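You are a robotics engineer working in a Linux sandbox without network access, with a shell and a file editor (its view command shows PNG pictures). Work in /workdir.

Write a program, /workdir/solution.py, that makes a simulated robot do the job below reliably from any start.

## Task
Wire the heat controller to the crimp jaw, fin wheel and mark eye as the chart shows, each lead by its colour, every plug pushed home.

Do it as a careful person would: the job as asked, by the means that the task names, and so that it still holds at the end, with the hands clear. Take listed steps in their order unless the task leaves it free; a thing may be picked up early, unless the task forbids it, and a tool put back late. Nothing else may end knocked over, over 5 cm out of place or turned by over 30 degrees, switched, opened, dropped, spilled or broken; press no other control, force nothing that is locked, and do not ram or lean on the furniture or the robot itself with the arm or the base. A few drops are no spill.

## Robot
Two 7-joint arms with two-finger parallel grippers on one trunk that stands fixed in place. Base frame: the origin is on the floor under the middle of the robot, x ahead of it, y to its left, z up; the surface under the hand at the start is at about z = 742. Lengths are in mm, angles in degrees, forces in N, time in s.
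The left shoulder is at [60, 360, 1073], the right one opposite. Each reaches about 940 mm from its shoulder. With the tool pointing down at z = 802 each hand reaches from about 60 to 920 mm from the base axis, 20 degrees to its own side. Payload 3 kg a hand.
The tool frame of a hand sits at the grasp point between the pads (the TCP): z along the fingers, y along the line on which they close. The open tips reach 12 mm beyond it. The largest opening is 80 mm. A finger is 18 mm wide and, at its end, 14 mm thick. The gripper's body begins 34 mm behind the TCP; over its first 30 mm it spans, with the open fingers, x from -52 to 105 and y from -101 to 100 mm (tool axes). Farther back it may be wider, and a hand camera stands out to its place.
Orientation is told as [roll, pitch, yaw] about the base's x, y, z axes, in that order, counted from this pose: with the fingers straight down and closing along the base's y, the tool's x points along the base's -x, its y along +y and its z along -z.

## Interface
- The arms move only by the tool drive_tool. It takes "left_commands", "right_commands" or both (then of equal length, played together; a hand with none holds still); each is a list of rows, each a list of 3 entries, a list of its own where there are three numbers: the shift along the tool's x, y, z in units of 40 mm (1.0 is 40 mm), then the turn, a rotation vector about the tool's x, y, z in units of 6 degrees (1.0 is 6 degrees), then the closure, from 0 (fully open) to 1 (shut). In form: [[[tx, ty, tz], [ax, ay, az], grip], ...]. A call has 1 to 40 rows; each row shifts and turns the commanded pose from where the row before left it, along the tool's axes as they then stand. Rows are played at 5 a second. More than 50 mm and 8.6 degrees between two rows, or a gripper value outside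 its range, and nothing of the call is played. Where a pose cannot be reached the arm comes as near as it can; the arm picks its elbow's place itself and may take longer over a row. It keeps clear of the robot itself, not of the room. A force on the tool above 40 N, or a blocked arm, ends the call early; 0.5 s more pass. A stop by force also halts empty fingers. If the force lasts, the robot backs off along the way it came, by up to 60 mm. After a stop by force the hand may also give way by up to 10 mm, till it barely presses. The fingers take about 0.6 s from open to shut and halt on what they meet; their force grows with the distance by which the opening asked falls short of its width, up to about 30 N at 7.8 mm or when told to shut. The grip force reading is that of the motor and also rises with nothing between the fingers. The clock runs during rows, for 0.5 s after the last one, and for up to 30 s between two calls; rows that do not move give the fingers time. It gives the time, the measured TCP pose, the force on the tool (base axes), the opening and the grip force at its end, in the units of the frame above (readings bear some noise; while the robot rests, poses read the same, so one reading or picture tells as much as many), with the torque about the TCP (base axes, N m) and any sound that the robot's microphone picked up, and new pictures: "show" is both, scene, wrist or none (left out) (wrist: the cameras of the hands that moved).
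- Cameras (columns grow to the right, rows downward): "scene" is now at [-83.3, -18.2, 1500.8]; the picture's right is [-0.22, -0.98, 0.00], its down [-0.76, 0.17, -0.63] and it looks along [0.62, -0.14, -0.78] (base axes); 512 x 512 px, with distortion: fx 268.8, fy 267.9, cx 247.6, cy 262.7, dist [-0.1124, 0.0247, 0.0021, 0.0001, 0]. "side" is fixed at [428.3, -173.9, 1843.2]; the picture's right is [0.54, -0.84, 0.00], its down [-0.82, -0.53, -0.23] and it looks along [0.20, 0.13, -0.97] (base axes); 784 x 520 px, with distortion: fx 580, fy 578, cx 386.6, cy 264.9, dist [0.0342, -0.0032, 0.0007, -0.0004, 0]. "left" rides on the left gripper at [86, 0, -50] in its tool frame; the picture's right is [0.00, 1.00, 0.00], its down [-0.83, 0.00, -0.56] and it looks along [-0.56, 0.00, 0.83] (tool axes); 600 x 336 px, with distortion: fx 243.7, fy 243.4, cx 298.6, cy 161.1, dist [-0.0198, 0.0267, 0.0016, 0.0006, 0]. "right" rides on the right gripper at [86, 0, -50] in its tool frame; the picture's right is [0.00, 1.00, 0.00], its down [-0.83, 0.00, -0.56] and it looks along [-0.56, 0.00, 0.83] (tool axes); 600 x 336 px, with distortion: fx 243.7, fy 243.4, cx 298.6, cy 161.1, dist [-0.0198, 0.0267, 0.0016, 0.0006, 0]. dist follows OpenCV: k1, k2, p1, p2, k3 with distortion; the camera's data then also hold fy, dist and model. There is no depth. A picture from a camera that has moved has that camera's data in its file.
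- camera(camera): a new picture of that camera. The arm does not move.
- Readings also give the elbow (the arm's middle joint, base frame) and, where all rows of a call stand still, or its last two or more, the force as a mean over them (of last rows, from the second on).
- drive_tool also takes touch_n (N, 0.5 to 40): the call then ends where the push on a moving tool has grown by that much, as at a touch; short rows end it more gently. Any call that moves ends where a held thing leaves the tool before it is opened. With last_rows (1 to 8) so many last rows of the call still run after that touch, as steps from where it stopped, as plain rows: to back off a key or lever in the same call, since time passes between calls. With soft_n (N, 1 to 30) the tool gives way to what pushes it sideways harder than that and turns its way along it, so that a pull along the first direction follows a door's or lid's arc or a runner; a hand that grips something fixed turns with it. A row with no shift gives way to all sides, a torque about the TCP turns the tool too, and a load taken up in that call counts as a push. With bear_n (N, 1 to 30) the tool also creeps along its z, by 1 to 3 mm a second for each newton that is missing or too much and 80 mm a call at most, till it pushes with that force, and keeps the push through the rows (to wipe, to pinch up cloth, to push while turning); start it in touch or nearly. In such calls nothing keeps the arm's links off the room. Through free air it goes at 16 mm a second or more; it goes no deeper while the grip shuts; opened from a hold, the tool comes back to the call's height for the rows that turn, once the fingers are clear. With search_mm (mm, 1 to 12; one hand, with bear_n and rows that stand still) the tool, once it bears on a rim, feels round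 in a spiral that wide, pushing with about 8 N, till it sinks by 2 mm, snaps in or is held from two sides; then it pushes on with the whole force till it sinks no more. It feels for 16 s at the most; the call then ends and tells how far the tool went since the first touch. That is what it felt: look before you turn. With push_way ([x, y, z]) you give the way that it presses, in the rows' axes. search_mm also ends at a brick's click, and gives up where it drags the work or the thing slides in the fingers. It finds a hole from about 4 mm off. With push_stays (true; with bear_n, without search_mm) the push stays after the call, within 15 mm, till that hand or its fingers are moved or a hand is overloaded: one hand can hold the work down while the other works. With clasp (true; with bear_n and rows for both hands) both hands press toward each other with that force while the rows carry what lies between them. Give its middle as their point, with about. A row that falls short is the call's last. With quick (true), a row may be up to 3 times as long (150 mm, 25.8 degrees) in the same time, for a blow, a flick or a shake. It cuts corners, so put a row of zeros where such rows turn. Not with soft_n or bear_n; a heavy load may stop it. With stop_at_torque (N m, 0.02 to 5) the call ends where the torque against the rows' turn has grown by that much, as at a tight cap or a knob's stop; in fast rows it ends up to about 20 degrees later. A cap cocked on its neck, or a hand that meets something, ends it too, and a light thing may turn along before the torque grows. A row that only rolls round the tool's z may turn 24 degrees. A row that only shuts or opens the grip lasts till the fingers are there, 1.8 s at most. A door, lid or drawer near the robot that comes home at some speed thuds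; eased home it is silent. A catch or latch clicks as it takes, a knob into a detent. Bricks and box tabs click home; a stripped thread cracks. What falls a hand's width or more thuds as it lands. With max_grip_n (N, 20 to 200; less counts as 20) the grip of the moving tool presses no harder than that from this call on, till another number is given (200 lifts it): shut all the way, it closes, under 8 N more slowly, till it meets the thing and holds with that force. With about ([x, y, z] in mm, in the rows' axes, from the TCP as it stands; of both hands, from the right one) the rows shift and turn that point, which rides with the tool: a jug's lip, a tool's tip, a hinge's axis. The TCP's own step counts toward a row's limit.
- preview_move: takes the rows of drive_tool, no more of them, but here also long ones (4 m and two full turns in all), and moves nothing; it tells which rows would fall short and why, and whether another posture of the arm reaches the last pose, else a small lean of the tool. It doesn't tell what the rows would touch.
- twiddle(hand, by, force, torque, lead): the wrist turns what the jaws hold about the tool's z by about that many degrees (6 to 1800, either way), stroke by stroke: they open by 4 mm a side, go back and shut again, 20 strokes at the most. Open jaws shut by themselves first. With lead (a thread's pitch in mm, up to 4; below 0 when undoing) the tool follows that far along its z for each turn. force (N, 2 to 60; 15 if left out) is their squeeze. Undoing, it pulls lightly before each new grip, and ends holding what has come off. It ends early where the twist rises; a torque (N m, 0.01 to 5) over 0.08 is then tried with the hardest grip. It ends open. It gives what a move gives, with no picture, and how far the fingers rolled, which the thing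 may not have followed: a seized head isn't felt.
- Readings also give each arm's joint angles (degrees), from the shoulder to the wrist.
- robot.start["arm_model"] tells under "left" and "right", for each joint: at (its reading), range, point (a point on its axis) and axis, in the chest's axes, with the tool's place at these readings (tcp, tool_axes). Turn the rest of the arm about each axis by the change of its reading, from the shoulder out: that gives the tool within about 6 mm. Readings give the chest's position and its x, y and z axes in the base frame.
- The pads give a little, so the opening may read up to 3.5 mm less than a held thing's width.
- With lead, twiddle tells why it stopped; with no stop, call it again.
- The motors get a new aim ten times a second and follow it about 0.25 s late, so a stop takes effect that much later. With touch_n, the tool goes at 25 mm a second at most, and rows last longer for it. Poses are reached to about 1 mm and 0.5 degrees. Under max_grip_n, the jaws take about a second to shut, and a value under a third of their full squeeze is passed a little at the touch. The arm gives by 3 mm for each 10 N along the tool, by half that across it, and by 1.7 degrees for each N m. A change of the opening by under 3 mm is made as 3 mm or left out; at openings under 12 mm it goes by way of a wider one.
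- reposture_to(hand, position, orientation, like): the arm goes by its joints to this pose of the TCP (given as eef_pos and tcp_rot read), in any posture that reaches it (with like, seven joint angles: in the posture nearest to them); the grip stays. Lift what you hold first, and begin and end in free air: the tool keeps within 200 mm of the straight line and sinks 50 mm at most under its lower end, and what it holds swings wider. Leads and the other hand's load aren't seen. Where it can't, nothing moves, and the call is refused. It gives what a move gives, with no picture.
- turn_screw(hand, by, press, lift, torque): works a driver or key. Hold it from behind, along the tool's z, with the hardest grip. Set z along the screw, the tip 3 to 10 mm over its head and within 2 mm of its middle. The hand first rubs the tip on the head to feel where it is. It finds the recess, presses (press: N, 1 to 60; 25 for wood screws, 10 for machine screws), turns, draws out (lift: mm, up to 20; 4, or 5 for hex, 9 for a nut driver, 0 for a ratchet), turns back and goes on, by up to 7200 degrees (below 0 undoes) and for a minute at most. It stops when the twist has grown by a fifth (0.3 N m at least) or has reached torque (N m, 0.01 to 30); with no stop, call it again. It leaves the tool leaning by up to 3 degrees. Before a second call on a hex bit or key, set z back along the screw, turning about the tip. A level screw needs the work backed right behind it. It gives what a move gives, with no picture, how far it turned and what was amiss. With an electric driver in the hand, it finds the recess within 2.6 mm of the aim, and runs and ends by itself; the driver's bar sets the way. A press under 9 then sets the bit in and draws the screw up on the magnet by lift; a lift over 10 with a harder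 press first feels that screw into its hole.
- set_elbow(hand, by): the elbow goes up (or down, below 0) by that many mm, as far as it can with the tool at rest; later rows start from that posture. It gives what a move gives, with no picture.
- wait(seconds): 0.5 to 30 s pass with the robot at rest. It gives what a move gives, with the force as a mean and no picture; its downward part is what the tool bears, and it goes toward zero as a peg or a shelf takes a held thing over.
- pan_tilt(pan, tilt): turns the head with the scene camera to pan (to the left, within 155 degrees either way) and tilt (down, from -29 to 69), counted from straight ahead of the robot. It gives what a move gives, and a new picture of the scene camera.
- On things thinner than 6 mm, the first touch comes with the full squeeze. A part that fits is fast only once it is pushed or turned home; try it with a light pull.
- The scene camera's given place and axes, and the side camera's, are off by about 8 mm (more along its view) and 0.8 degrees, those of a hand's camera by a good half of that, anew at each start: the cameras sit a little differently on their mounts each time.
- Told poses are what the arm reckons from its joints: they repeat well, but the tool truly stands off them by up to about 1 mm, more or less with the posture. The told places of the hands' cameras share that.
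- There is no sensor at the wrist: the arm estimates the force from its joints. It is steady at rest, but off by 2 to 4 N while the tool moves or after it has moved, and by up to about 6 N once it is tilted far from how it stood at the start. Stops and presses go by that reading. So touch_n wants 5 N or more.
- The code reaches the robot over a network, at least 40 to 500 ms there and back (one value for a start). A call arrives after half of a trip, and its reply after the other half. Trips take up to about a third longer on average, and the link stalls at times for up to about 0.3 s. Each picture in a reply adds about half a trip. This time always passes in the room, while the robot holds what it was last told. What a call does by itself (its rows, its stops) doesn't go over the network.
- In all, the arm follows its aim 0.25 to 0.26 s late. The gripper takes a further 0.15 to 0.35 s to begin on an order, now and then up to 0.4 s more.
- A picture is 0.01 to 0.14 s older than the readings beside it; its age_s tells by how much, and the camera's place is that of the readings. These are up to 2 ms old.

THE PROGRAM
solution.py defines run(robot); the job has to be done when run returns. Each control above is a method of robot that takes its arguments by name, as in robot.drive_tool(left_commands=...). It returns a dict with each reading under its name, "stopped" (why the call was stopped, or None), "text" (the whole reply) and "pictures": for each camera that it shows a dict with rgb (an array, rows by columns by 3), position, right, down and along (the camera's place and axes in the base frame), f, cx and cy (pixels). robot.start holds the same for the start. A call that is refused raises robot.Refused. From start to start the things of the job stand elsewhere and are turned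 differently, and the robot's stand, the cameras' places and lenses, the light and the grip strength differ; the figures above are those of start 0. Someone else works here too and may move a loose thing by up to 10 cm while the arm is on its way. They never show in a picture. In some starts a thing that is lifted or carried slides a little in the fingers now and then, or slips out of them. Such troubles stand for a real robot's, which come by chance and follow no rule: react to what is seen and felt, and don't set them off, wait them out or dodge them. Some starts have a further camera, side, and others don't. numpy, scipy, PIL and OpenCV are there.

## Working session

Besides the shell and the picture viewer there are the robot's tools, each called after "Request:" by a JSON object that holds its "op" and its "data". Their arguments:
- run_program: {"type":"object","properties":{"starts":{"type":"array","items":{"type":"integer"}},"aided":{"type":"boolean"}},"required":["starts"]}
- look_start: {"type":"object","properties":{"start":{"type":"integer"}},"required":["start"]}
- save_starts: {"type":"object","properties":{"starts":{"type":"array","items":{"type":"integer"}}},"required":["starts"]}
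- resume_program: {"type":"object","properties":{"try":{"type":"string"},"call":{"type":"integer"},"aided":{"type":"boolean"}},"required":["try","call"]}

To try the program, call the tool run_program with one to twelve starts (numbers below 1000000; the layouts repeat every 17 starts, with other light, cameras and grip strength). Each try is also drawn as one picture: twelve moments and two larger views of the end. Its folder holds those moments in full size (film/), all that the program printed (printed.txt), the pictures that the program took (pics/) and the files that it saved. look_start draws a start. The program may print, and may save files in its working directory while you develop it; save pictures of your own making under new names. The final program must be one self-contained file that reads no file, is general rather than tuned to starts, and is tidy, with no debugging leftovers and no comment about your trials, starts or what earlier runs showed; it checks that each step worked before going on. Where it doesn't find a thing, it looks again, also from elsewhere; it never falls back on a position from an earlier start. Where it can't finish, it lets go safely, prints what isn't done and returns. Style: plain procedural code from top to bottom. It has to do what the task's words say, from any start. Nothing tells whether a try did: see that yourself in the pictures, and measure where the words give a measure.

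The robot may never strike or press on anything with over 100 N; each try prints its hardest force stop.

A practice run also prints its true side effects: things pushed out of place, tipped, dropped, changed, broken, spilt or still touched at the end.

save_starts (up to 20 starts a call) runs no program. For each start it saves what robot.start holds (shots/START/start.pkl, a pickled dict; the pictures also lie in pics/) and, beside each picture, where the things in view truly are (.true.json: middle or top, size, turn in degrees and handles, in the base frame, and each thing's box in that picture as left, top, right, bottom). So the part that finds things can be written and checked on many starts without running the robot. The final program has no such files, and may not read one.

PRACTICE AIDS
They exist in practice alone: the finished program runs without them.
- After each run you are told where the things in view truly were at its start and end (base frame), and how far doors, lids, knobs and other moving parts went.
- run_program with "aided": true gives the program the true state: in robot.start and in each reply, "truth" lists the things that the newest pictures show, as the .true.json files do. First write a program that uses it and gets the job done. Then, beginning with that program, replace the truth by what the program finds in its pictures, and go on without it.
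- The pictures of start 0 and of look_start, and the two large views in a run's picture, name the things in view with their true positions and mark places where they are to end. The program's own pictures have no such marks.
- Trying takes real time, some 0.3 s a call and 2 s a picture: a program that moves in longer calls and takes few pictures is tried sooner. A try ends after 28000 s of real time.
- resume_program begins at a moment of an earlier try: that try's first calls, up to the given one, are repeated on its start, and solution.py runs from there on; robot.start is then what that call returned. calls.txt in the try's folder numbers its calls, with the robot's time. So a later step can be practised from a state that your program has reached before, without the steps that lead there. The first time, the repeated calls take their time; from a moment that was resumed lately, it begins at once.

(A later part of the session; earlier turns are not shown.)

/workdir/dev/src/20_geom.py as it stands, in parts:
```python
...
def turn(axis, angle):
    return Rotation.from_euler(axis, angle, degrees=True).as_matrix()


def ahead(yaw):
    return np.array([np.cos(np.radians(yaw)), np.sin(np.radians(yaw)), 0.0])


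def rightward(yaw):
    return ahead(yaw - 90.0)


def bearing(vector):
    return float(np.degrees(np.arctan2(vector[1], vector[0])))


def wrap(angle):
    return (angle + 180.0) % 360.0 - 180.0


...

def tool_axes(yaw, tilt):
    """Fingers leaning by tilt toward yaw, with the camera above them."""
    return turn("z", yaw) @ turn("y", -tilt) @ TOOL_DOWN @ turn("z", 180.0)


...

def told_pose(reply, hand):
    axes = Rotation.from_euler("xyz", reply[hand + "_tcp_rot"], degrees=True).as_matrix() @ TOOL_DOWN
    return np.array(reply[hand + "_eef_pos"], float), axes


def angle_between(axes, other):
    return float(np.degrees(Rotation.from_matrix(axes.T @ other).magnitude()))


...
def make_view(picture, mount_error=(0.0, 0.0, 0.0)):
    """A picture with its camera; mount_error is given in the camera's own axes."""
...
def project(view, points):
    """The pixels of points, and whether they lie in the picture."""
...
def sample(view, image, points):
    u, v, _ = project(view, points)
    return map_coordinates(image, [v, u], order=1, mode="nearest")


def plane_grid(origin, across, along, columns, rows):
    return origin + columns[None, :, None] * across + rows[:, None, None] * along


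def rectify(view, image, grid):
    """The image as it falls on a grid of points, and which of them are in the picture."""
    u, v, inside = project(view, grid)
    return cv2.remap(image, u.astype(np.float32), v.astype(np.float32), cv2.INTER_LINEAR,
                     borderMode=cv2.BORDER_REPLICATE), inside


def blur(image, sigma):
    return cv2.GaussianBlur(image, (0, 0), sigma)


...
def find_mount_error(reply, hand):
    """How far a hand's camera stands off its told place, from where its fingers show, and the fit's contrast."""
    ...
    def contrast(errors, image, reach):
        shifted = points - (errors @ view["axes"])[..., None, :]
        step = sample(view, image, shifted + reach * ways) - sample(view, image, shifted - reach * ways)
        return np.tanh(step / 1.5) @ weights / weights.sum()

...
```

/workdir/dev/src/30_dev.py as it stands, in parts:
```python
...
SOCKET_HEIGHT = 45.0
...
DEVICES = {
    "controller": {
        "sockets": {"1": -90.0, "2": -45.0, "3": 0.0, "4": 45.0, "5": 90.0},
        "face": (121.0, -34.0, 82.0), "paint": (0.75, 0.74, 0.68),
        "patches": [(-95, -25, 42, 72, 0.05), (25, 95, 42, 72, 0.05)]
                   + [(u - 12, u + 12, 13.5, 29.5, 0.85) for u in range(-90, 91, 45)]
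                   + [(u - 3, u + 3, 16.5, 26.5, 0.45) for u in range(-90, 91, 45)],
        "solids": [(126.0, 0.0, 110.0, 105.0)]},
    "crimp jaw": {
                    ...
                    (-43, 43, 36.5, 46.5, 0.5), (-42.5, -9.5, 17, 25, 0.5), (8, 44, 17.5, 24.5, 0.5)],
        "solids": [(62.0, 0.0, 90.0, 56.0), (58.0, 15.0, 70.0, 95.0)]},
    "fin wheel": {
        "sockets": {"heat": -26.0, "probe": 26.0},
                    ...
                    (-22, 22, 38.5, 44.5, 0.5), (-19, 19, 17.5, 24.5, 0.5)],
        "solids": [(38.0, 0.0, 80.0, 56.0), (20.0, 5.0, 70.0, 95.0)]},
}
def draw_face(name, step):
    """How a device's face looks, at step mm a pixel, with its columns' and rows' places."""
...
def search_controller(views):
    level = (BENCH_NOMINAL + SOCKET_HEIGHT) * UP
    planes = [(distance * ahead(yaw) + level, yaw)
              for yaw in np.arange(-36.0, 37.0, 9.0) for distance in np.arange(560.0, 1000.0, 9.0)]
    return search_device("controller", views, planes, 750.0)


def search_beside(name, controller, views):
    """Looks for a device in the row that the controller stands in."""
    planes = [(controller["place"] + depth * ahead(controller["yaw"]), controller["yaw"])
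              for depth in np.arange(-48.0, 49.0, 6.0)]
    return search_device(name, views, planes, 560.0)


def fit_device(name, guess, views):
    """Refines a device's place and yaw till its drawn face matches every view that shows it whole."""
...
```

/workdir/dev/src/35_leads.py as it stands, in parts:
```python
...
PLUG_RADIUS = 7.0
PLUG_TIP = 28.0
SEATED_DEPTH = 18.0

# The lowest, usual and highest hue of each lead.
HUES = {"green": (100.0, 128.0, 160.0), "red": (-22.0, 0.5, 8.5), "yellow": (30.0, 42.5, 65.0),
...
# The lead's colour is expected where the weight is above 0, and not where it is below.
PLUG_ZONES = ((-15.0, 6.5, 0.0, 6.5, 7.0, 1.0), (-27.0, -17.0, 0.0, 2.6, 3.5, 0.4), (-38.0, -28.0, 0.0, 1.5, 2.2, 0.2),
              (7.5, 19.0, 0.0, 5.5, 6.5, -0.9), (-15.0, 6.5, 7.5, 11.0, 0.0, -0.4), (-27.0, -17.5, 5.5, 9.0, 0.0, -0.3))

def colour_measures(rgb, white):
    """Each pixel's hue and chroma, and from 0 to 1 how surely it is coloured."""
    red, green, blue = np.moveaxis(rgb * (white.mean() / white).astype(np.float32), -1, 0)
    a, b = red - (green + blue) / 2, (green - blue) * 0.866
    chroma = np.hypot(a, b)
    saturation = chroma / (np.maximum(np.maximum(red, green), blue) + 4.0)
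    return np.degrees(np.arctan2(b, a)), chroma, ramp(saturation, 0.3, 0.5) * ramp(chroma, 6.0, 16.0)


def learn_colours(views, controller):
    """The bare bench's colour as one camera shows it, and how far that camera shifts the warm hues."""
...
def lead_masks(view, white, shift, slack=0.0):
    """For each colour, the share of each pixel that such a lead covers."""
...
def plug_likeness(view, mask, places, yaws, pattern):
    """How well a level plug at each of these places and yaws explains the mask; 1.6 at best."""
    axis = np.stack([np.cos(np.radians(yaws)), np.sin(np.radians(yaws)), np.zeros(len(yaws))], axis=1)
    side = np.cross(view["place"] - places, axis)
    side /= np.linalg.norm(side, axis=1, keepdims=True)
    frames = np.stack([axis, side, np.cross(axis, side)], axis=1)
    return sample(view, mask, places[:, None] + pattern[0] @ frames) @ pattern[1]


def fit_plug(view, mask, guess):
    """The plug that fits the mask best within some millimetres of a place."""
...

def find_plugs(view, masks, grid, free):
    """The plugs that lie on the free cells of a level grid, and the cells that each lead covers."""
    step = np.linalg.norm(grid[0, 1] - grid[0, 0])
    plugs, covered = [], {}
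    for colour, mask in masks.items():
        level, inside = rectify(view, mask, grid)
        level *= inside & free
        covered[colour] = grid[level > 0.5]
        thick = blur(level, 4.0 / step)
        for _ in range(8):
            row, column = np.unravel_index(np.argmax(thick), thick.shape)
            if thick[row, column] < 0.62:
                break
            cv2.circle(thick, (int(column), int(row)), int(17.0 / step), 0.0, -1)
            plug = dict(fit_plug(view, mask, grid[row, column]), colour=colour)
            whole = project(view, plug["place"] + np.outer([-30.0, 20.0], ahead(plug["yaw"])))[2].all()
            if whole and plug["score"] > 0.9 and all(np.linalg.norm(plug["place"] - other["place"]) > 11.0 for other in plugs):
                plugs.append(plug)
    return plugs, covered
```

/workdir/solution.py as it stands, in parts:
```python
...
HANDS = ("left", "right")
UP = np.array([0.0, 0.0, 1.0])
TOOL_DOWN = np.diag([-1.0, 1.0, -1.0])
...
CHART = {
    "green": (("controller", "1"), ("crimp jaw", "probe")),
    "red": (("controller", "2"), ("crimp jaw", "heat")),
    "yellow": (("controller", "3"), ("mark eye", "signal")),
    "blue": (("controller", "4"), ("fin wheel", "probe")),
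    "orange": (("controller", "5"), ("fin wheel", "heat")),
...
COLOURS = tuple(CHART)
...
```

```bash
cd /workdir/dev; mkdir -p old; mv src/40_kin.py src/50_move.py old/; python - <<'E'
s=open('src/20_geom.py').read()
a=s.index('def tool_axes'); b=s.index('def told_pose')
s=s[:a]+'''def pose_at(place, yaw, tilt):
    """A hand's pose: its camera is on the side toward yaw, and its fingers lean that way by tilt."""
    return np.array([*place, yaw, tilt], float)


def shifted(pose, shift):
    return pose + np.append(shift, (0.0, 0.0))


def frame_of(pose):
    return pose[:3], turn("z", pose[3]) @ turn("y", -pose[4]) @ TOOL_DOWN @ turn("z", 180.0)


def pose_of(frame, near_yaw):
    place, axes = frame
    yaw = near_yaw + wrap(bearing(axes[:, 1]) + 90.0 - near_yaw)
    return pose_at(place, yaw, np.degrees(np.arctan2(axes[:, 2] @ ahead(yaw), -axes[2, 2])))


def poses_along(start, goals, stride, swing):
    """Steps that lead from start through the goals, none longer than stride or turning by more than swing."""
    poses = []
    for goal in goals:
        change = goal - start
        count = int(np.ceil(max(np.linalg.norm(change[:3]) / stride, np.hypot(*change[3:]) / swing, 0.5)))
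        poses.extend(np.linspace(start, goal, count + 1)[1:])
        start = goal
    return poses


def along_and_across(points, place, yaw):
    return (points - place) @ ahead(yaw), (points - place) @ rightward(yaw)


'''+s[b:]
s=s.replace('def told_pose','def told_frame').replace('told_pose(','told_frame(').replace('shifted = points - (errors','moved = points - (errors').replace('sample(view, image, shifted + reach * ways) - sample(view, image, shifted - reach * ways)','sample(view, image, moved + reach * ways) - sample(view, image, moved - reach * ways)')
open('src/20_geom.py','w').write(s)

s=open('src/30_dev.py').read()
s=s.replace('"solids": [(126.0, 0.0, 110.0, 105.0)]','"solids": [(126.0, 0.0, 110.0, 105.0)]')
s=s.replace('''"solids": [(62.0, 0.0, 90.0, 56.0), (58.0, 15.0, 70.0, 95.0)]},
    "fin''','''"solids": [(64.0, 0.0, 80.0, 56.0), (60.0, 18.0, 65.0, 92.0)]},
    "fin''').replace('''[(62.0, 0.0, 90.0, 56.0), (58.0, 15.0, 70.0, 95.0)]''','''[(61.0, 0.0, 80.0, 56.0), (54.0, 10.0, 65.0, 85.0)]''').replace('[(38.0, 0.0, 80.0, 56.0), (20.0, 5.0, 70.0, 95.0)]','[(32.0, 0.0, 80.0, 56.0), (16.0, 15.0, 70.0, 92.0)]')
s+='''

def socket_place(cell, socket):
    name, label = socket
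    return cell["devices"][name] + DEVICES[name]["sockets"][label] * rightward(cell["yaw"])


def row_place(cell, right, out, up):
    """A place told from the controller: to the right, out from its face, and up from the bench."""
    place = cell["devices"]["controller"] + right * rightward(cell["yaw"]) - out * ahead(cell["yaw"])
    return np.append(place[:2], cell["bench"] + up)


def row_measures(cell, points):
    """The inverse of row_place."""
    along, across = along_and_across(points, cell["devices"]["controller"], cell["yaw"])
    return np.stack([across, -along, points[..., 2] - cell["bench"]], axis=-1)


def device_boxes(cell):
    """The devices' solids as their lowest and highest row measures."""
    boxes = []
    for name, place in cell["devices"].items():
        right, out, _ = row_measures(cell, place)
        for half, front, back, top in DEVICES[name]["solids"]:
            boxes.append([[right - half, out - back, 0.0], [right + half, out - front, SOCKET_HEIGHT + top]])
    return np.array(boxes)


def find_socket(cell, view, socket, guess):
    """Where a socket is, by its ring and label in a close picture, or None."""
    step, yaw = 0.5, cell["yaw"]
    face, columns, rows = draw_face(socket[0], step)
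    columns = columns - DEVICES[socket[0]]["sockets"][socket[1]]
    pattern = np.sqrt(face).mean(axis=2)[(rows > -14) & (rows < 31)][:, np.abs(columns) < 25]
    rows, columns = rows[(rows > -14) & (rows < 31)], columns[np.abs(columns) < 25]
    pattern, image = blur(pattern, 1.5), np.sqrt(view["rgb"]).mean(axis=2)
    wide = np.arange(columns[0] - 12.0, columns[-1] + 12.1, step)
    best = (0.6, None)
    for depth in np.arange(-12.0, 12.1, 0.5):
        origin = guess + depth * ahead(yaw)
        strip = blur(rectify(view, image, plane_grid(origin, rightward(yaw), UP, wide, rows))[0], 1.0)
        scores = cv2.matchTemplate(strip, pattern, cv2.TM_CCOEFF_NORMED)[0]
        if scores.max() > best[0]:
            best = (scores.max(), origin + (wide[np.argmax(scores)] - columns[0]) * rightward(yaw))
    return best[1]
'''
open('src/30_dev.py','w').write(s)

s=open('src/35_leads.py').read()
a=s.index('PLUG_ZONES = ('); b=s.index('def colour_measures')
s=s[:a]+'''PLUG_ZONES = ((-15.0, 6.5, 0.0, 3.0, 7.0, 0.3), (-15.0, 6.5, 4.0, 6.5, 7.0, 0.7),
              (-27.0, -17.0, 0.0, 2.6, 3.5, 0.3), (-38.0, -28.0, 0.0, 1.5, 2.2, 0.15),
              (7.5, 19.0, 0.0, 3.0, 6.5, -0.6), (7.5, 19.0, 4.0, 6.0, 6.5, -0.3),
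              (-15.0, 6.5, 7.5, 11.0, 0.0, -0.4), (-27.0, -17.5, 5.5, 9.0, 0.0, -0.3))
PLUG_SURE = 0.95


'''+s[b:]
s=s.replace('1.6 at best','1.45 at best')
a=s.index('def find_plugs')
s=s[:a]+'''def find_plugs(view, mask, level, grid):
    """The plugs of one colour; level is its mask as it falls on the grid."""
    thick, found = blur(level, 4.0 / GRID_STEP), []
    for _ in range(8):
        row, column = np.unravel_index(np.argmax(thick), thick.shape)
        if thick[row, column] < 0.62:
            break
        cv2.circle(thick, (int(column), int(row)), int(17.0 / GRID_STEP), 0.0, -1)
        found.append(fit_plug(view, mask, grid[row, column]))
    plugs = []
    for plug in sorted(found, key=lambda plug: -plug["score"]):
        whole = project(view, plug["place"] + np.outer([-30.0, 20.0], ahead(plug["yaw"])))[2].all()
        if whole and plug["score"] > PLUG_SURE and not any(overlap(plug, other) for other in plugs):
            plugs.append(plug)
    return plugs


def overlap(plug, other, margin=0.0):
    along, across = along_and_across(plug["place"], other["place"], other["yaw"])
    return -34.0 - margin < along < 20.0 + margin and abs(across) < 9.0 + margin


def blot_box(cell, view, image, box):
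    """Blacks out a box, given in row measures, in a picture."""
    corners = np.array([row_place(cell, right, out, up) for right in np.linspace(*box[:, 0], 5)
                        for out in box[:, 1] for up in np.linspace(*box[:, 2], 5)])
    u, v, _ = project(view, corners[(corners - view["place"]) @ view["axes"][2] > 15.0])
    if len(u) > 2:
        cv2.fillConvexPoly(image, cv2.convexHull(np.stack([u, v], axis=1).round().astype(np.int32)), 0.0)


def seated_box(cell, socket):
    right, out, _ = row_measures(cell, socket_place(cell, socket))
    return np.array([[right - 9.0, out, SOCKET_HEIGHT - 8.0], [right + 9.0, out + 46.0, SOCKET_HEIGHT + 8.0]])


def read_bench(cell, hand):
    """What a hand's camera shows of the leads: their masks, the places they cover, and the loose plugs."""
    view = view_of(cell, hand)
    grid = plane_grid(row_place(cell, 0.0, 0.0, PLUG_RADIUS), rightward(cell["yaw"]), -ahead(cell["yaw"]),
                      np.arange(-640.0, 680.0, GRID_STEP), np.arange(-70.0, 390.0, GRID_STEP))
    u, v, inside = project(view, grid)
    bench = np.ones_like(view["log"])
    for box in device_boxes(cell):
        blot_box(cell, view, bench, box + [[-5.0], [5.0]])
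    sight = {"view": view, "masks": {}, "covered": {}, "plugs": []}
    for colour, mask in lead_masks(view, *cell["colours"][hand]).items():
        loose = sight["masks"][colour] = mask * bench
        loose = loose.copy()
        for socket in cell["seated"].keys() & set(CHART[colour]):
            blot_box(cell, view, loose, seated_box(cell, socket) + [[-4.0], [4.0]])
        level = cv2.remap(loose, u.astype(np.float32), v.astype(np.float32), cv2.INTER_LINEAR) * inside
        sight["covered"][colour] = grid[level > 0.5]
        sight["plugs"] += [dict(plug, colour=colour, view=view) for plug in find_plugs(view, loose, level, grid)]
    return sight


def merge_sights(sights):
    """Several sights as one; a plug that shows in more than one is taken from the steepest."""
    plugs = []
    for plug in sorted((plug for sight in sights for plug in sight["plugs"]),
                       key=lambda plug: np.linalg.norm(plug["place"] - plug["view"]["place"])):
        if not any(other["colour"] == plug["colour"] and other["view"] is not plug["view"] and overlap(plug, other, 6.0)
                   for other in plugs):
            plugs.append(plug)
    cameras = cKDTree([sight["view"]["place"][:2] for sight in sights])
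    covered = {colour: np.concatenate([sight["covered"][colour][cameras.query(sight["covered"][colour][:, :2])[1] == index]
                                       for index, sight in enumerate(sights)]) for colour in COLOURS}
    return {"plugs": plugs, "covered": covered}


def trace_cable(sight, plug):
    """Places on the cable behind a plug: each with the yaw toward the plug and its distance along the lead."""
    covered = cKDTree(sight["covered"][plug["colour"]])
    place, yaw, lost, trace = plug["place"] - 26.0 * ahead(plug["yaw"]), plug["yaw"], 0, []
    bends = np.arange(-35.0, 36.0, 5.0)
    for distance in np.arange(34.0, 170.0, 8.0):
        ways = np.array([ahead(yaw + bend) for bend in bends])
        near, far = (covered.query_ball_point(place - reach * ways, 3.0, return_length=True) for reach in (8.0, 15.0))
        best = np.argmax(near + 0.5 * far - 0.03 * np.abs(bends))
        place, yaw = place - 8.0 * ways[best], yaw + bends[best]
        lost = 0 if near[best] >= 4 else lost + 1
        if lost > 2:
            break
        if not lost:
            trace.append({"place": place, "yaw": yaw, "distance": distance})
    return trace
'''
s=s.replace('SEATED_DEPTH = 18.0\n','SEATED_DEPTH = 18.0\nGRID_STEP = 1.5\n')
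open('src/35_leads.py','w').write(s)
E
cat > src/50_move.py <<'E'


# ---------------------------------------------------------------- moving

FULL_OPENING = 80.0
WORK_TILT = 45.0
WORK_POSTURES = ([-70.0, 35.0, 80.0, 130.0, -95.0, 35.0, -100.0], [-30.0, 25.0, 55.0, 125.0, -70.0, 45.0, -110.0])


def box_points(low, high):
    spans = [np.linspace(a, b, int((b - a) / 14.0) + 2) for a, b in zip(low, high)]
    points = np.stack(np.meshgrid(*spans), axis=-1).reshape(-1, 3)
    return points[((points == low) | (points == high)).any(axis=1)]


# The hand's outside in the tool's axes: fingers, body, the plug on its back, camera and wrist.
HAND_POINTS = np.concatenate([
    box_points((-9, -26, -6), (9, 26, 11.5)), box_points((-9, -40, -36), (9, 40, -20)),
    box_points((-20, -100, -115), (20, 100, -36)), box_points((-52, -15, -85), (-28, 15, -50)),
    [(x, y, z) for x, z in ((50, -75), (75.5, -66), (85, -59), (94.5, -52), (103.5, -62), (112.5, -73), (94.5, -88))
     for y in (-16, 0, 16)],
    box_points((-45, -45, -200), (45, 45, -115))])


def fingertip_drop(tilt):
    """How far the fingers' lowest edge lies under the TCP."""
    return 11.5 * np.cos(np.radians(tilt)) + 9.0 * abs(np.sin(np.radians(tilt)))


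def clearance(cell, poses):
    """The least room between the hand and the devices, the seated plugs or what stands behind them."""
    behind = np.array([[-900.0, -400.0, 0.0], [900.0, -100.0, 500.0]])
    boxes = np.array([*device_boxes(cell), behind, *(seated_box(cell, socket) for socket in cell["seated"])])
    least = np.inf
    for pose in [poses[0]] + poses_along(poses[0], poses[1:], 20.0, 10.0):
        place, axes = frame_of(pose)
        points = row_measures(cell, place + HAND_POINTS @ axes.T)[:, None]
        least = min(least, np.maximum(boxes[:, 0] - points, points - boxes[:, 1]).max(axis=2).min())
    return least


def note_reply(cell, reply):
    cell["reply"] = reply
    for hand in HANDS:
        cell["frame"][hand] = told_frame(reply, hand)


def rows_through(cell, hand, goals, stride=35.0, swing=7.0):
    """The rows that take a hand from its commanded pose through the goals, and the pose after each."""
    place, axes = cell["aim"][hand]
    rows, after = [], []
    for pose in poses_along(cell["pose"][hand], goals, stride, swing):
        goal, goal_axes = frame_of(pose)
        twist = Rotation.from_matrix(axes.T @ goal_axes).as_rotvec(degrees=True)
        count = int(np.linalg.norm(twist) / (swing + 1.5)) + 1
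        for share in np.arange(count, 0, -1):
            shift = (goal - place) / share
            rows.append([(axes.T @ shift / 40.0).tolist(), (twist / count / 6.0).tolist(), cell["closure"][hand]])
            place, axes = place + shift, axes @ Rotation.from_rotvec(twist / count, degrees=True).as_matrix()
            after.append(pose)
    return rows, after


def drive(cell, ways, opening=None, stride=35.0, look=False, pressing=False, **options):
    """Leads each hand through its goals. Tells whether they all got there."""
    plans = {}
    for hand, goals in ways.items():
        if opening is not None:
            cell["closure"][hand] = 1.0 - opening / FULL_OPENING
        plans[hand] = rows_through(cell, hand, goals, stride)
    count = max(len(rows) for rows, _ in plans.values()) + 2 * look
    for hand, (rows, after) in plans.items():
        after += [after[-1]] * (count - len(rows))
        rows += [[[0, 0, 0], [0, 0, 0], cell["closure"][hand]]] * (count - len(rows))
    for first in range(0, count, 40):
        last = min(first + 40, count)
        if look and last == count:
            options["show"] = "wrist"
        reply = cell["robot"].drive_tool(**{hand + "_commands": rows[first:last] for hand, (rows, _) in plans.items()},
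                                         **options)
        note_reply(cell, reply)
        arrived = not reply["stopped"]
        for hand, (_, after) in plans.items():
            place, axes = cell["frame"][hand]
            goal, goal_axes = frame_of(after[last - 1])
            miss = max(np.linalg.norm(goal - place), 1.3 * angle_between(goal_axes, axes))
            if reply["stopped"] or (miss > 1.6 and not pressing):
                nearest = min(after[first:last], key=lambda pose: np.linalg.norm(pose[:3] - place)
                              + angle_between(frame_of(pose)[1], axes))
                cell["aim"][hand], cell["pose"][hand] = (place, axes), pose_of((place, axes), nearest[3])
                arrived = arrived and miss < 4.0
            else:
                cell["aim"][hand], cell["pose"][hand] = (goal, goal_axes), after[last - 1]
        if not arrived:
            return False
    return True


def set_opening(cell, hand, opening):
    """Works the fingers with the hand at rest, and gives the opening that they came to."""
    cell["closure"][hand] = 1.0 - opening / FULL_OPENING
    reached = np.inf
    for _ in range(3):
        note_reply(cell, cell["robot"].drive_tool(**{hand + "_commands": [[[0, 0, 0], [0, 0, 0], cell["closure"][hand]]]}))
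        before, reached = reached, cell["reply"][hand + "_opening"]
        if abs(reached - opening) < 2.0 or abs(reached - before) < 0.3:
            break
    return reached


def in_reach(cell, hand, goals):
    rows, _ = rows_through(cell, hand, goals, stride=150.0, swing=25.0)
    try:
        return "every row is in reach" in cell["robot"].preview_move(**{hand + "_commands": rows[:40]})["text"]
    except cell["robot"].Refused:
        return False


def take_posture(cell, hand, pose):
    """Brings an arm by its joints into the posture with the elbow out, in which it can work low and leaning."""
    place, axes = frame_of(pose)
    angles = Rotation.from_matrix(axes @ TOOL_DOWN).as_euler("xyz", degrees=True)
    for joints in WORK_POSTURES:
        try:
            note_reply(cell, cell["robot"].reposture_to(hand=hand, position=place.tolist(), orientation=angles.tolist(),
                                                        like=joints))
        except cell["robot"].Refused:
            continue
        cell["aim"][hand] = cell["frame"][hand]
        cell["pose"][hand] = pose_of(cell["frame"][hand], pose[3])
        return np.linalg.norm(cell["frame"][hand][0] - place) < 5.0
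    return False


def view_of(cell, hand):
    """The picture that came with the last reply, or else a new one."""
    picture = (cell["reply"].get("pictures") or {}).get(hand) or cell["robot"].camera(camera=hand)["pictures"][hand]
    return make_view(picture, cell["mount"][hand])
E
cat > src/60_job.py <<'E'


# ---------------------------------------------------------------- looking round

def find_devices(cell):
    """Sets up the cameras and finds the four devices. Tells whether it did."""
    pictures, errors = [], {hand: [] for hand in HANDS}

    def look_from(poses):
        drive(cell, {hand: [pose] for hand, pose in zip(HANDS, poses)}, opening=FULL_OPENING, look=True)
        for hand in cell["reply"].get("pictures") or {}:
            pictures.append((hand, cell["reply"]["pictures"][hand]))
            errors[hand].append(find_mount_error(cell["reply"], hand))
            best = sorted(errors[hand], key=lambda fit: -fit[1])[:3]
            cell["mount"][hand] = np.median([error for error, _ in best], axis=0)
        return [make_view(picture, cell["mount"][hand]) for hand, picture in pictures]

    controller = None
    for x, z, pairs in ((480.0, 1000.0, ((40.0, -400.0), (300.0, -130.0))), (430.0, 960.0, ((170.0, -260.0), (420.0, 0.0)))):
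        for pair in pairs:
            views = look_from([pose_at((x, y, z), 180.0, -20.0) for y in pair])
        controller = fit_device("controller", search_controller(views), views)
        if controller and controller["score"] > 0.8:
            break
    else:
        return False
    cell.update(devices={"controller": controller["place"]}, yaw=controller["yaw"],
                bench=controller["place"][2] - SOCKET_HEIGHT)

    for out, up, pairs in ((140.0, 195.0, ((-130.0, 330.0), (-300.0, 130.0))), (190.0, 165.0, ((-380.0, 420.0), (-200.0, 230.0)))):
        first = len(pictures)
        for pair in pairs:
            views = look_from([pose_at(row_place(cell, right, out, up), cell["yaw"] + 180.0, -22.0) for right in pair])
        fits = {name: fit_device(name, controller if name == "controller" else search_beside(name, controller, views[first:]),
                                 views) for name in DEVICES}
        if all(fit and fit["score"] > 0.72 for fit in fits.values()):
            cell.update(devices={name: fit["place"] for name, fit in fits.items()},
                        yaw=float(np.median([fit["yaw"] for fit in fits.values()])),
                        bench=float(np.median([fit["place"][2] for fit in fits.values()])) - SOCKET_HEIGHT)
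            cell["colours"] = {hand: learn_colours([view for view, (owner, _) in zip(views, pictures) if owner == hand],
                                                   controller) for hand in HANDS}
            return True
    return False


def rest_pose(cell, hand):
    """Where a hand waits, clear of the work and of the other hand."""
    side = 1.0 if hand == "left" else -1.0
    return pose_at((560.0, 400.0 * side, cell["bench"] + 260.0), 15.0 * side, 22.0)


def rise(cell, hand):
    """Takes a hand from where it worked to free air above the devices."""
    here = cell["pose"][hand]
    out = row_measures(cell, here[:3])[1]
    low = shifted(here, max(cell["bench"] + 95.0 - here[2], 0.0) * UP)
    high = shifted(here, max(cell["bench"] + 215.0 - here[2], 0.0) * UP - max(110.0 - out, 0.0) * ahead(cell["yaw"]))
    return [low, high]


def go_to(cell, goals, look=False):
    """Takes open hands through free air to their goals, by a change of posture where they can't get there otherwise."""
    ways = {hand: rise(cell, hand) + [goal] for hand, goal in goals.items()}
    if drive(cell, ways, look=look):
        return True
    for hand, goal in goals.items():
        if not drive(cell, {hand: rise(cell, hand) + [goal]}):
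            take_posture(cell, hand, goal)
    return drive(cell, {hand: [goal] for hand, goal in goals.items()}, look=look)


def survey_bench(cell, spread=0.0, out=130.0):
    """Looks down on the whole bench with both hands."""
    poses = {hand: pose_at(row_place(cell, right, out, 215.0), cell["yaw"], 22.0)
             for hand, right in zip(HANDS, (-190.0 - spread, 220.0 + spread))}
    for hand in HANDS:
        cell["closure"][hand] = 0.0 if cell["pose"][hand][2] > cell["bench"] + 90.0 else cell["closure"][hand]
    go_to(cell, poses, look=True)
    return [read_bench(cell, hand) for hand in HANDS]


def still_seated(cell, sights, colour, socket):
    """Whether some sight shows a plug of that colour at its place in the socket."""
    home = np.append(cell["seated"][socket][:2], cell["bench"] + SOCKET_HEIGHT)
    for sight in sights:
        if project(sight["view"], home)[2]:
            plug = fit_plug(sight["view"], sight["masks"][colour], home)
            if plug["score"] > 0.8 and abs(wrap(plug["yaw"] - cell["yaw"])) < 20.0:
                return True
    return False


# ---------------------------------------------------------------- choosing a grip

GRIP_BACK = 6.5
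GRIP_RISE = 9.0
PLUG_OPENING = 21.0
CABLE_OPENING = 15.0
CARRY_RISE = 65.0
LOOK_GAP = 40.0
LEAD_ORDER = ("green", "red", "orange", "blue", "yellow")


def things_in_the_way(sight, plug):
    """The places that cables cover, and those that other plugs cover."""
    cables = []
    for colour, places in sight["covered"].items():
        along, across = along_and_across(places, plug["place"], plug["yaw"])
        own = (colour == plug["colour"]) & (along > -30.0) & (along < 12.0) & (np.abs(across) < 10.5)
        cables.append(places[~own])
    along, across = (values.reshape(-1, 1) for values in np.meshgrid(np.arange(-22.0, 27.0, GRID_STEP),
                                                                     np.arange(-6.0, 6.1, GRID_STEP)))
    plugs = [other["place"] + along * ahead(other["yaw"]) + across * rightward(other["yaw"])
             for other in sight["plugs"] if other is not plug]
    return np.concatenate(cables), np.concatenate(plugs + [np.zeros((0, 3))])


def crowding(things, pose, opening, spared=0.0):
    """The area of cables and plugs that the hand would come down on, or catch besides what it is to grip."""
    lean = abs(pose[4]) / WORK_TILT
    along, across = along_and_across(things[0], pose[:3], pose[3])
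    under = (np.abs(along - 2.0 * lean) < 11.0 - 4.5 * lean) & (np.abs(across) < opening / 2 + 14.5) & (np.abs(across) >= spared)
    along, across = along_and_across(things[1], pose[:3], pose[3])
    beside = (np.abs(along - 2.0 * lean) < 11.0 + 2.0 * lean) & (np.abs(across) < opening / 2 + 14.5)
    behind = (lean > 0.9) & (np.abs(along + 72.0) < 6.0) & (np.abs(across) < 15.0)
    return (under.sum() + 2 * beside.sum() + behind.sum()) * GRID_STEP ** 2


def grip_pose(cell, plug):
    place = plug["place"] - GRIP_BACK * ahead(plug["yaw"]) + GRIP_RISE * UP
    return pose_at(place, cell["yaw"] + wrap(plug["yaw"] - cell["yaw"]), WORK_TILT)


def socket_pose(cell, socket, gap):
    """The hand's pose with the held plug's tip this far before the socket."""
    place = socket_place(cell, socket) - (gap + PLUG_TIP + GRIP_BACK) * ahead(cell["yaw"])
    return pose_at((*place[:2], cell["bench"] + SOCKET_HEIGHT + GRIP_RISE), cell["yaw"], WORK_TILT)


def carry_way(cell, grip, socket):
    """The poses from a grip to the place before the socket, or None if the hand has no room for them."""
    goal = socket_pose(cell, socket, LOOK_GAP)
    for back in (0.0, 35.0, 70.0):
        lifted = shifted(grip, CARRY_RISE * UP)
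        way = [lifted, shifted(lifted, -back * ahead(cell["yaw"])), shifted(goal, (lifted[2] - goal[2]) * UP), goal]
        if clearance(cell, [grip] + way) > 4.0:
            return way
    return None


def ready_to_plug(cell, sight, plug, socket):
    """Whether a plug can be taken as it lies and brought straight to its socket."""
    grip = grip_pose(cell, plug)
    return (abs(grip[3] - cell["yaw"]) < 85.0 and crowding(things_in_the_way(sight, plug), grip, PLUG_OPENING) < 14.0
            and carry_way(cell, grip, socket) is not None)


def choose_plug(cell, sight):
    """The loose plug to deal with next and its socket: a lead's left plug goes to its left socket."""
    choices = []
    for colour, sockets in CHART.items():
        free = sorted((socket for socket in sockets if socket not in cell["seated"]),
                      key=lambda socket: row_measures(cell, socket_place(cell, socket))[0])
        plugs = sorted((plug for plug in sight["plugs"] if plug["colour"] == colour), key=lambda plug: -plug["score"])
        plugs = sorted(plugs[:len(free)], key=lambda plug: row_measures(cell, plug["place"])[0])
        if len(plugs) < len(free):
            free.sort(key=lambda socket: sum(np.linalg.norm(socket_place(cell, socket) - plug["place"]) for plug in plugs))
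        for plug, socket in zip(plugs, free):
            cost = (400.0 * LEAD_ORDER.index(colour) + np.linalg.norm(socket_place(cell, socket) - plug["place"])
                    + 3000.0 * (not ready_to_plug(cell, sight, plug, socket)) + 900.0 * cell["tries"].get(socket, 0))
            choices.append((cost, plug, socket))
    return min(choices, key=lambda choice: choice[0])[1:] if choices else (None, None)


def free_spot(cell, sight, plug):
    """A place on the bench, near the plug and between its sockets, where it would be easy to take."""
    ends = [row_measures(cell, socket_place(cell, socket))[0] for socket in CHART[plug["colour"]]]
    tethers = [socket_place(cell, socket) for socket in CHART[plug["colour"]] if socket in cell["seated"]]
    others = dict(sight, covered={colour: places for colour, places in sight["covered"].items() if colour != plug["colour"]})
    things = things_in_the_way(others, plug)
    near = cKDTree(np.concatenate([*things, [[0.0, 0.0, 0.0]]]))
    spots = np.array([row_place(cell, right, out, PLUG_RADIUS) for right in np.arange(min(ends) - 90.0, max(ends) + 90.0, 8.0)
                      for out in np.arange(100.0, 215.0, 8.0)])
    room = np.min([near.query(spots + along * ahead(cell["yaw"]))[0] for along in (-20.0, -5.0, 12.0)], axis=0)
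    costs = np.linalg.norm(spots - plug["place"], axis=1) + 14.0 * np.maximum(42.0 - room, 0.0)
    for tether in tethers:
        costs += 5.0 * np.maximum(np.linalg.norm(spots - tether, axis=1) - 300.0, 0.0)
    return spots[np.argmin(costs)]


def shifting_ways(cell, sight, plug, spot):
    """Ways to take a plug by its body or its cable from above and lay it at the spot, the best first."""
    things = things_in_the_way(sight, plug)
    holds = [{"place": plug["place"] - distance * ahead(plug["yaw"]), "yaw": plug["yaw"], "distance": distance}
             for distance in (5.0, -2.0, -11.0)]
    holds += [hold for hold in trace_cable(sight, plug) if hold["distance"] > 36.0]
    ways = []
    for hold in holds:
        on_cable = hold["distance"] > 30.0
        opening = CABLE_OPENING if on_cable else PLUG_OPENING
        turned = wrap(hold["yaw"] - cell["yaw"])
        for flip in (0.0, 180.0, -180.0):
            for tilt in (0.0, 20.0, -20.0):
                height = cell["bench"] + fingertip_drop(tilt) + (0.6 if on_cable else 1.6)
                grip = pose_at((*hold["place"][:2], height), cell["yaw"] + turned + flip, tilt)
                laid = pose_at((*(spot - hold["distance"] * ahead(cell["yaw"]))[:2], height), cell["yaw"] + flip, tilt)
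                cost = (4.0 * crowding(things, grip, opening, 4.5 * on_cable) + abs(hold["distance"] - 5.0)
                        + abs(tilt) + 0.1 * (abs(turned + flip) + abs(flip)))
                if abs(turned + flip) < 230.0:
                    ways.append({"cost": cost, "grip": grip, "laid": laid, "opening": opening, "hold": hold})
    for way in sorted(ways, key=lambda way: way["cost"]):
        grip, laid = way["grip"], way["laid"]
        if clearance(cell, [grip, shifted(grip, 150.0 * UP)]) > 6.0:
            drawn = shifted(grip, 40.0 * UP - max(130.0 - row_measures(cell, grip[:3])[1], 0.0) * ahead(cell["yaw"]))
            way["carry"] = [shifted(grip, 12.0 * UP), drawn, shifted(laid, 40.0 * UP), shifted(laid, 14.0 * UP)]
            if clearance(cell, way["carry"]) > 4.0:
                yield way


# ---------------------------------------------------------------- handling a plug

def nearest_plug(sight, plug, reach):
    near = [(np.linalg.norm(other["place"] - plug["place"]) + 0.3 * abs(wrap(other["yaw"] - plug["yaw"])), index)
            for index, other in enumerate(sight["plugs"]) if other["colour"] == plug["colour"]]
    return sight["plugs"][min(near)[1]] if near and min(near)[0] < reach else None


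def look_closely(cell, hand, plug):
    """Holds the camera over a plug, following it if it has been moved. Gives the sight and the plug, or None for it."""
    for _ in range(3):
        right, out, _ = row_measures(cell, plug["place"] - 12.0 * ahead(plug["yaw"]))
        hover = pose_at(row_place(cell, right, max(out + 50.0, 85.0), 115.0), cell["yaw"], 36.0)
        drive(cell, {hand: [shifted(hover, 60.0 * UP), hover]}, opening=FULL_OPENING, look=True)
        sight = read_bench(cell, hand)
        seen = nearest_plug(sight, plug, 150.0)
        if seen is None or np.linalg.norm(seen["place"] - plug["place"]) < 35.0:
            break
        plug = seen
    return sight, seen


def approach(cell, hand, grip):
    """The poses from where the hand is to just above a grip."""
    here, above = cell["pose"][hand], shifted(grip, 26.0 * UP)
    for height in (70.0, 110.0, 170.0):
        way = [shifted(here, max(grip[2] + height - here[2], 0.0) * UP), shifted(grip, height * UP), above]
        if clearance(cell, [here] + way) > 4.0:
            break
    return way


def lower_fingers(cell, hand, grip, feel):
    """Lowers the open fingers to a grip, by way of the bench if they are to feel for it. Tells whether they got there."""
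    drop = fingertip_drop(grip[4])
    spare = grip[2] - drop - cell["bench"]
    doubt = 2.5 if cell["felt"] else 4.0
    goal = shifted(grip, -(spare + doubt + 2.0) * UP) if feel else grip
    arrived = drive(cell, {hand: [goal]}, stride=3.0, touch_n=6.5)
    level = cell["frame"][hand][0][2] - drop
    if arrived and not feel:
        return True
    if arrived or level > cell["bench"] + doubt:
        return False
    if feel and hand not in cell["felt"]:
        cell["felt"][hand] = level
        cell["bench"] = float(np.mean(list(cell["felt"].values())))
    return drive(cell, {hand: [pose_at((*grip[:2], level + drop + spare), *grip[3:])]})


def take(cell, hand, plug, grip, opening, hold=None):
    """Grips a plug, or its cable at a hold, after a last look. Gives the opening then, or None."""
    drive(cell, {hand: approach(cell, hand, grip)}, opening=opening, stride=25.0, look=True)
    if np.linalg.norm(cell["frame"][hand][0] - grip[:3] - 26.0 * UP) > 4.0:
        return None
    sight = read_bench(cell, hand)
    if hold and hold["distance"] > 30.0:
        along, across = along_and_across(sight["covered"][plug["colour"]], grip[:3], grip[3])
        across = across[(np.abs(along) < 7.0) & (np.abs(across) < 8.0)]
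        if len(across) < 8:
            return None
        grip = shifted(grip, across.mean() * rightward(grip[3]))
    else:
        seen = fit_plug(sight["view"], sight["masks"][plug["colour"]], plug["place"])
        turned = wrap(seen["yaw"] - plug["yaw"])
        if seen["score"] < 0.8 or abs(turned) > 12.0 or np.linalg.norm(seen["place"] - plug["place"]) > 7.0:
            return None
        grip = grip + np.append(seen["place"] - plug["place"], (turned, 0.0))
    if abs(cell["reply"][hand + "_opening"] - opening) > 2.0:
        set_opening(cell, hand, opening)
    drive(cell, {hand: [shifted(grip, 17.0 * UP)]})
    if not lower_fingers(cell, hand, grip, hand not in cell["felt"] or opening == CABLE_OPENING):
        return None
    return set_opening(cell, hand, 0.0)


def let_go(cell, hand, opening=26.0):
    """Opens the fingers a little and draws them up clear."""
    set_opening(cell, hand, opening)
    here = cell["pose"][hand]
    back = 15.0 * (row_measures(cell, here[:3])[1] < 60.0) * ahead(cell["yaw"])
    drive(cell, {hand: [shifted(here, 18.0 * UP), shifted(here, max(cell["bench"] + 95.0 - here[2], 30.0) * UP - back)]},
          stride=15.0)


def lay_down(cell, hand):
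    """Lowers what the hand holds onto the bench under it and lets go."""
    here = cell["pose"][hand]
    low = pose_at((*here[:2], cell["bench"] + fingertip_drop(here[4]) + 2.0), *here[3:])
    drive(cell, {hand: [low]}, stride=4.0, touch_n=7.0)
    let_go(cell, hand, 22.0)


def shift_plug(cell, hand, sight, plug, spot):
    """Moves a plug that is hard to take to a free spot, pointing at the devices."""
    for count, way in enumerate(shifting_ways(cell, sight, plug, spot)):
        if count > 12:
            break
        if not in_reach(cell, hand, approach(cell, hand, way["grip"]) + [way["grip"]] + way["carry"] + [way["laid"]]):
            continue
        width = take(cell, hand, plug, way["grip"], way["opening"], way["hold"])
        if width is None or width < 1.5:
            let_go(cell, hand, way["opening"])
            return False
        carried = drive(cell, {hand: way["carry"]}, stride=10.0, touch_n=14.0)
        lay_down(cell, hand)
        return carried
    return False


def held_tip(cell, hand, view, colour):
    """How far the held plug's tip stands before the TCP, or None if the picture doesn't show it held."""
    mask = lead_masks(view, *cell["colours"][hand], slack=8.0)[colour]
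    place, axes = cell["frame"][hand]
    yaw, backs = pose_of((place, axes), cell["yaw"])[3], np.arange(-4.0, 18.0, 0.25)
    along, across = np.meshgrid(np.arange(-5.75, 6.0, 0.5), np.arange(-3.0, 3.1, 1.0))
    edge = place + (PLUG_RADIUS - GRIP_RISE) * UP + (along[..., None] + 7.0) * ahead(yaw) + across[..., None] * rightward(yaw)
    steps = [(sample(view, mask, edge + back * ahead(yaw)) * -np.sign(along)).mean() * 2 for back in backs]
    return PLUG_TIP + backs[np.argmax(steps)] if max(steps) > 0.4 else None


def heard_snap(cell):
    return "snap" in str(cell["reply"].get("heard"))


def push_home(cell, hand, entry):
    """Pushes the held plug in from the pose where its tip is level with the face. Tells whether it snapped in."""
    forward, travel = ahead(cell["yaw"]), PLUG_TIP - SEATED_DEPTH
    idle = np.array(cell["reply"][hand + "_contact_force"])
    for depth in np.arange(2.0, travel + 16.0, 2.5):
        stopped = not drive(cell, {hand: [shifted(entry, depth * forward)]}, stride=2.0, pressing=True)
        sunk = (cell["frame"][hand][0] - entry[:3]) @ forward
        force = (idle - cell["reply"][hand + "_contact_force"]) @ forward
        if heard_snap(cell):
            return True
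        if stopped or force > 31.0 or (force > 9.0 and sunk < 1.5) or sunk > travel + 4.0:
            break
    return False


def ease_off(cell, hand):
    """Takes the push off a hand that presses toward the devices."""
    forward = ahead(cell["yaw"])
    ahead_by = (cell["pose"][hand][:3] - cell["frame"][hand][0]) @ forward
    if ahead_by > 1.0:
        drive(cell, {hand: [shifted(cell["pose"][hand], (1.0 - ahead_by) * forward)]}, stride=4.0, pressing=True)


def insert(cell, hand, colour, socket, height):
    """Lines the held plug up with its socket and pushes it home. Tells whether it is home."""
    forward, before = ahead(cell["yaw"]), cell["pose"][hand]
    view = view_of(cell, hand)
    tip = held_tip(cell, hand, view, colour)
    mouth = find_socket(cell, view, socket, np.append(socket_place(cell, socket)[:2], height - GRIP_RISE))
    if tip is None or mouth is None or not 12.0 < cell["reply"][hand + "_opening"] < 15.0 or tip < 29.0:
        return False
    entry = pose_at(mouth - tip * forward + GRIP_RISE * UP, cell["yaw"], WORK_TILT)
    near = shifted(entry, -5.0 * forward)
    if drive(cell, {hand: [shifted(entry, -14.0 * forward), near]}, stride=5.0, touch_n=10.0):
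        miss = near[:3] - cell["frame"][hand][0]
        home = push_home(cell, hand, shifted(entry, miss - (miss @ forward) * forward))
        ease_off(cell, hand)
        if home:
            cell["seated"][socket] = mouth - SEATED_DEPTH * forward
            return True
    drive(cell, {hand: [shifted(entry, -14.0 * forward), before]}, stride=6.0)
    return False


def plug_in(cell, hand, plug, socket):
    """Takes a plug from the bench and pushes it home in the socket. Tells whether it did."""
    width = take(cell, hand, plug, grip_pose(cell, plug), PLUG_OPENING)
    if width is None or not 12.0 < width < 15.0:
        let_go(cell, hand, PLUG_OPENING)
        return False
    height = cell["frame"][hand][0][2] + SOCKET_HEIGHT - PLUG_RADIUS
    way = carry_way(cell, cell["pose"][hand], socket)
    if way and drive(cell, {hand: way}, stride=20.0, look=True) and insert(cell, hand, plug["colour"], socket, height):
        let_go(cell, hand)
        return True
    lay_down(cell, hand)
    return False


def work_on(cell, overview, plug, socket):
    """Plugs one plug in, or else moves it to where that can be done."""
    hands = HANDS if plug["place"][1] + socket_place(cell, socket)[1] > 0 else HANDS[::-1]
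    hand, idle = hands
    go_to(cell, {idle: rest_pose(cell, idle)})
    sight, seen = look_closely(cell, hand, plug)
    if seen is None:
        return
    if ready_to_plug(cell, sight, seen, socket):
        grip = grip_pose(cell, seen)
        way = approach(cell, hand, grip) + [grip] + carry_way(cell, grip, socket) + [socket_pose(cell, socket, -16.0)]
        if in_reach(cell, hand, way):
            plug_in(cell, hand, seen, socket)
            return
    shift_plug(cell, hand, sight, seen, free_spot(cell, overview, plug))


# ---------------------------------------------------------------- the job

def wire_all(cell):
    for hand in HANDS:
        right = -190.0 if hand == "left" else 220.0
        take_posture(cell, hand, pose_at(row_place(cell, right, 130.0, 240.0), cell["yaw"], 30.0))
    for _ in range(30):
        sights = survey_bench(cell)
        for colour, sockets in CHART.items():
            for socket in sockets:
                if socket in cell["seated"] and not still_seated(cell, sights, colour, socket):
                    print("not seen", socket)
        if len(cell["seated"]) == 10:
            return
        overview = merge_sights(sights)
        plug, socket = choose_plug(cell, overview)
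        if plug is None:
            return
        cell["tries"][socket] = cell["tries"].get(socket, 0) + 1
        work_on(cell, overview, plug, socket)


def run(robot):
    cell = {"robot": robot, "frame": {}, "closure": dict.fromkeys(HANDS, 0.0), "mount": {},
            "seated": {}, "tries": {}, "felt": {}}
    note_reply(cell, robot.start)
    cell["aim"] = dict(cell["frame"])
    cell["pose"] = {hand: pose_of(cell["frame"][hand], 180.0) for hand in HANDS}
    if not find_devices(cell):
        print("Not done: the devices were not found, so no lead is plugged in.")
        return
    wire_all(cell)
    go_to(cell, {hand: rest_pose(cell, hand) for hand in HANDS})
    for colour, sockets in CHART.items():
        for socket in sockets:
            if socket not in cell["seated"]:
                print(f"Not done: the {colour} lead is not plugged into {socket[0]} {socket[1]}.")
E
cat > dbg.py <<'E'


import pickle, time, functools
_T = open('trace.txt', 'w'); _S = {'n': 0, 'depth': 0, 'cell': None, 'truth': None, 'short': []}
def _f(x):
    if isinstance(x, np.ndarray): return str(np.round(x, 1).tolist()) if x.size < 8 else 'arr'
    if isinstance(x, (float, np.floating)): return f'{x:.2f}'
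    if isinstance(x, dict):
        if 'robot' in x: return ''
        if 'covered' in x: return 'sight(' + ' '.join(_f(p) for p in x['plugs']) + ')'
        if 'rgb' in x: return 'view'
        if 'colour' in x: return f"{x['colour'][0]}<{x['place'][0]:.0f},{x['place'][1]:.0f},{x['yaw']:.0f};{x['score']:.2f}>"
        return '{' + ','.join(f'{k}:{_f(v)}' for k, v in x.items()) + '}'
    if isinstance(x, (list, tuple)): return '[' + ','.join(_f(v) for v in x) + ']'
    return str(x)
def _log(*a): print('  ' * _S['depth'], *a, file=_T, flush=True)
def _wrap(name, args=True, short=False):
    f = globals()[name]
    @functools.wraps(f)
    def g(*a, **k):
        _log('>', name, ' '.join(_f(x) for x in a if not (isinstance(x, dict) and 'covered' in x)) if args else ''); _S['depth'] += 1; t = time.process_time()
        try: r = f(*a, **k)
        finally: _S['depth'] -= 1
        _log('<', name, _f(r), f'cpu{time.process_time()-t:.1f}')
        if short: _S['short'].append(f"{name[:2]}:{[x for x in a if isinstance(x, dict) and 'colour' in x][0]['colour'][0]}{a[1][0].upper()}{'+' if r else '-'}")
        return r
    globals()[name] = g
class _Robot:
    def __init__(s, r): s.r = r; s.start = r.start; s.Refused = r.Refused
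    def __getattr__(s, name):
        def call(**k):
            _S['n'] += 1
            try: r = getattr(s.r, name)(**k)
            except s.r.Refused as e: _log('#', _S['n'], name, 'REFUSED', str(e)[:200]); raise
            if name == 'preview_move': _log('#', _S['n'], 'preview', r['text'][:260].replace('\n', '|')); return r
            hs = [h for h in HANDS if h + '_commands' in k or k.get('hand') == h]
            extra = [l[:230] for l in r['text'].split('\n') if not l.startswith(('left_', 'right_', 'right joints', 'left joints', 'chest', 'head ', 'time_s'))]
            _log('#', _S['n'], name[:5], r.get('time_s'), *[f"{h[0]} {np.round(pose_of(told_frame(r, h), 0), 1).tolist()} F{r[h+'_contact_force']} o{r[h+'_opening']} J{np.round(r[h+'_joint angles']).astype(int).tolist()}".replace(', ', ',') for h in hs], *extra)
            for cam, p in (r.get('pictures') or {}).items():
                c = _S['cell'] or {}
                d = dict(p); d['rgb'] = cv2.imencode('.png', np.asarray(p['rgb']))[1]
                d.update(state={k: v for k, v in r.items() if k not in ('pictures', 'truth')}, cam=cam, n=_S['n'], truth=r.get('truth'), cell={k: v for k, v in c.items() if k not in ('robot', 'reply')})
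                pickle.dump(d, open('log.pk', 'ab'))
            if r.get('truth') and len(hs) == 1 and _S['cell'] and _S['cell']['closure'][hs[0]] == 1.0:
                place, axes = told_frame(r, hs[0]); yaw = pose_of((place, axes), 0)[3]
                near = [t for t in r['truth'] if 'plug' in t['name'] and np.linalg.norm(t['centre'] - place) < 30]
                for t in near: _log('  true in hand', t['name'], _f(np.array([*along_and_across(np.array(t['centre']), place, yaw), t['centre'][2] - place[2]])), 'yaw', round(wrap(t['yaw'] + 90 - yaw)), 'tilt', t.get('tilt'))
            return r
        return call
_note = note_reply
def note_reply(cell, reply):
    _S['cell'] = cell; _note(cell, reply)
for _n in ('find_devices', 'take_posture', 'choose_plug', 'look_closely', 'take', 'lower_fingers', 'held_tip', 'find_socket', 'push_home', 'insert', 'lay_down', 'free_spot', 'merge_sights'): _wrap(_n, args=_n not in ('merge_sights',))
for _n in ('plug_in', 'shift_plug'): _wrap(_n, short=True)
_run = run
def run(robot):
    try: _run(_Robot(robot))
    finally:
        c = _S['cell']; _log(_f({k: c.get(k) for k in ('devices', 'yaw', 'bench', 'felt', 'mount', 'colours')}))
        print(len(c['seated']), 'seated;', ' '.join(_S['short']))
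E
cat > build.sh <<'E'
#!/bin/sh
cd /workdir/dev; if [ "$1" = clean ]; then cat src/*.py > ../solution.py; else cat src/*.py dbg.py > ../solution.py; fi; python -m py_compile ../solution.py && wc -l ../solution.py
E
chmod +x build.sh; ./build.sh; python -m pyflakes ../solution.py 2>&1 | head
```

```text
1186 ../solution.py
python3.13: No module named pyflakes
```

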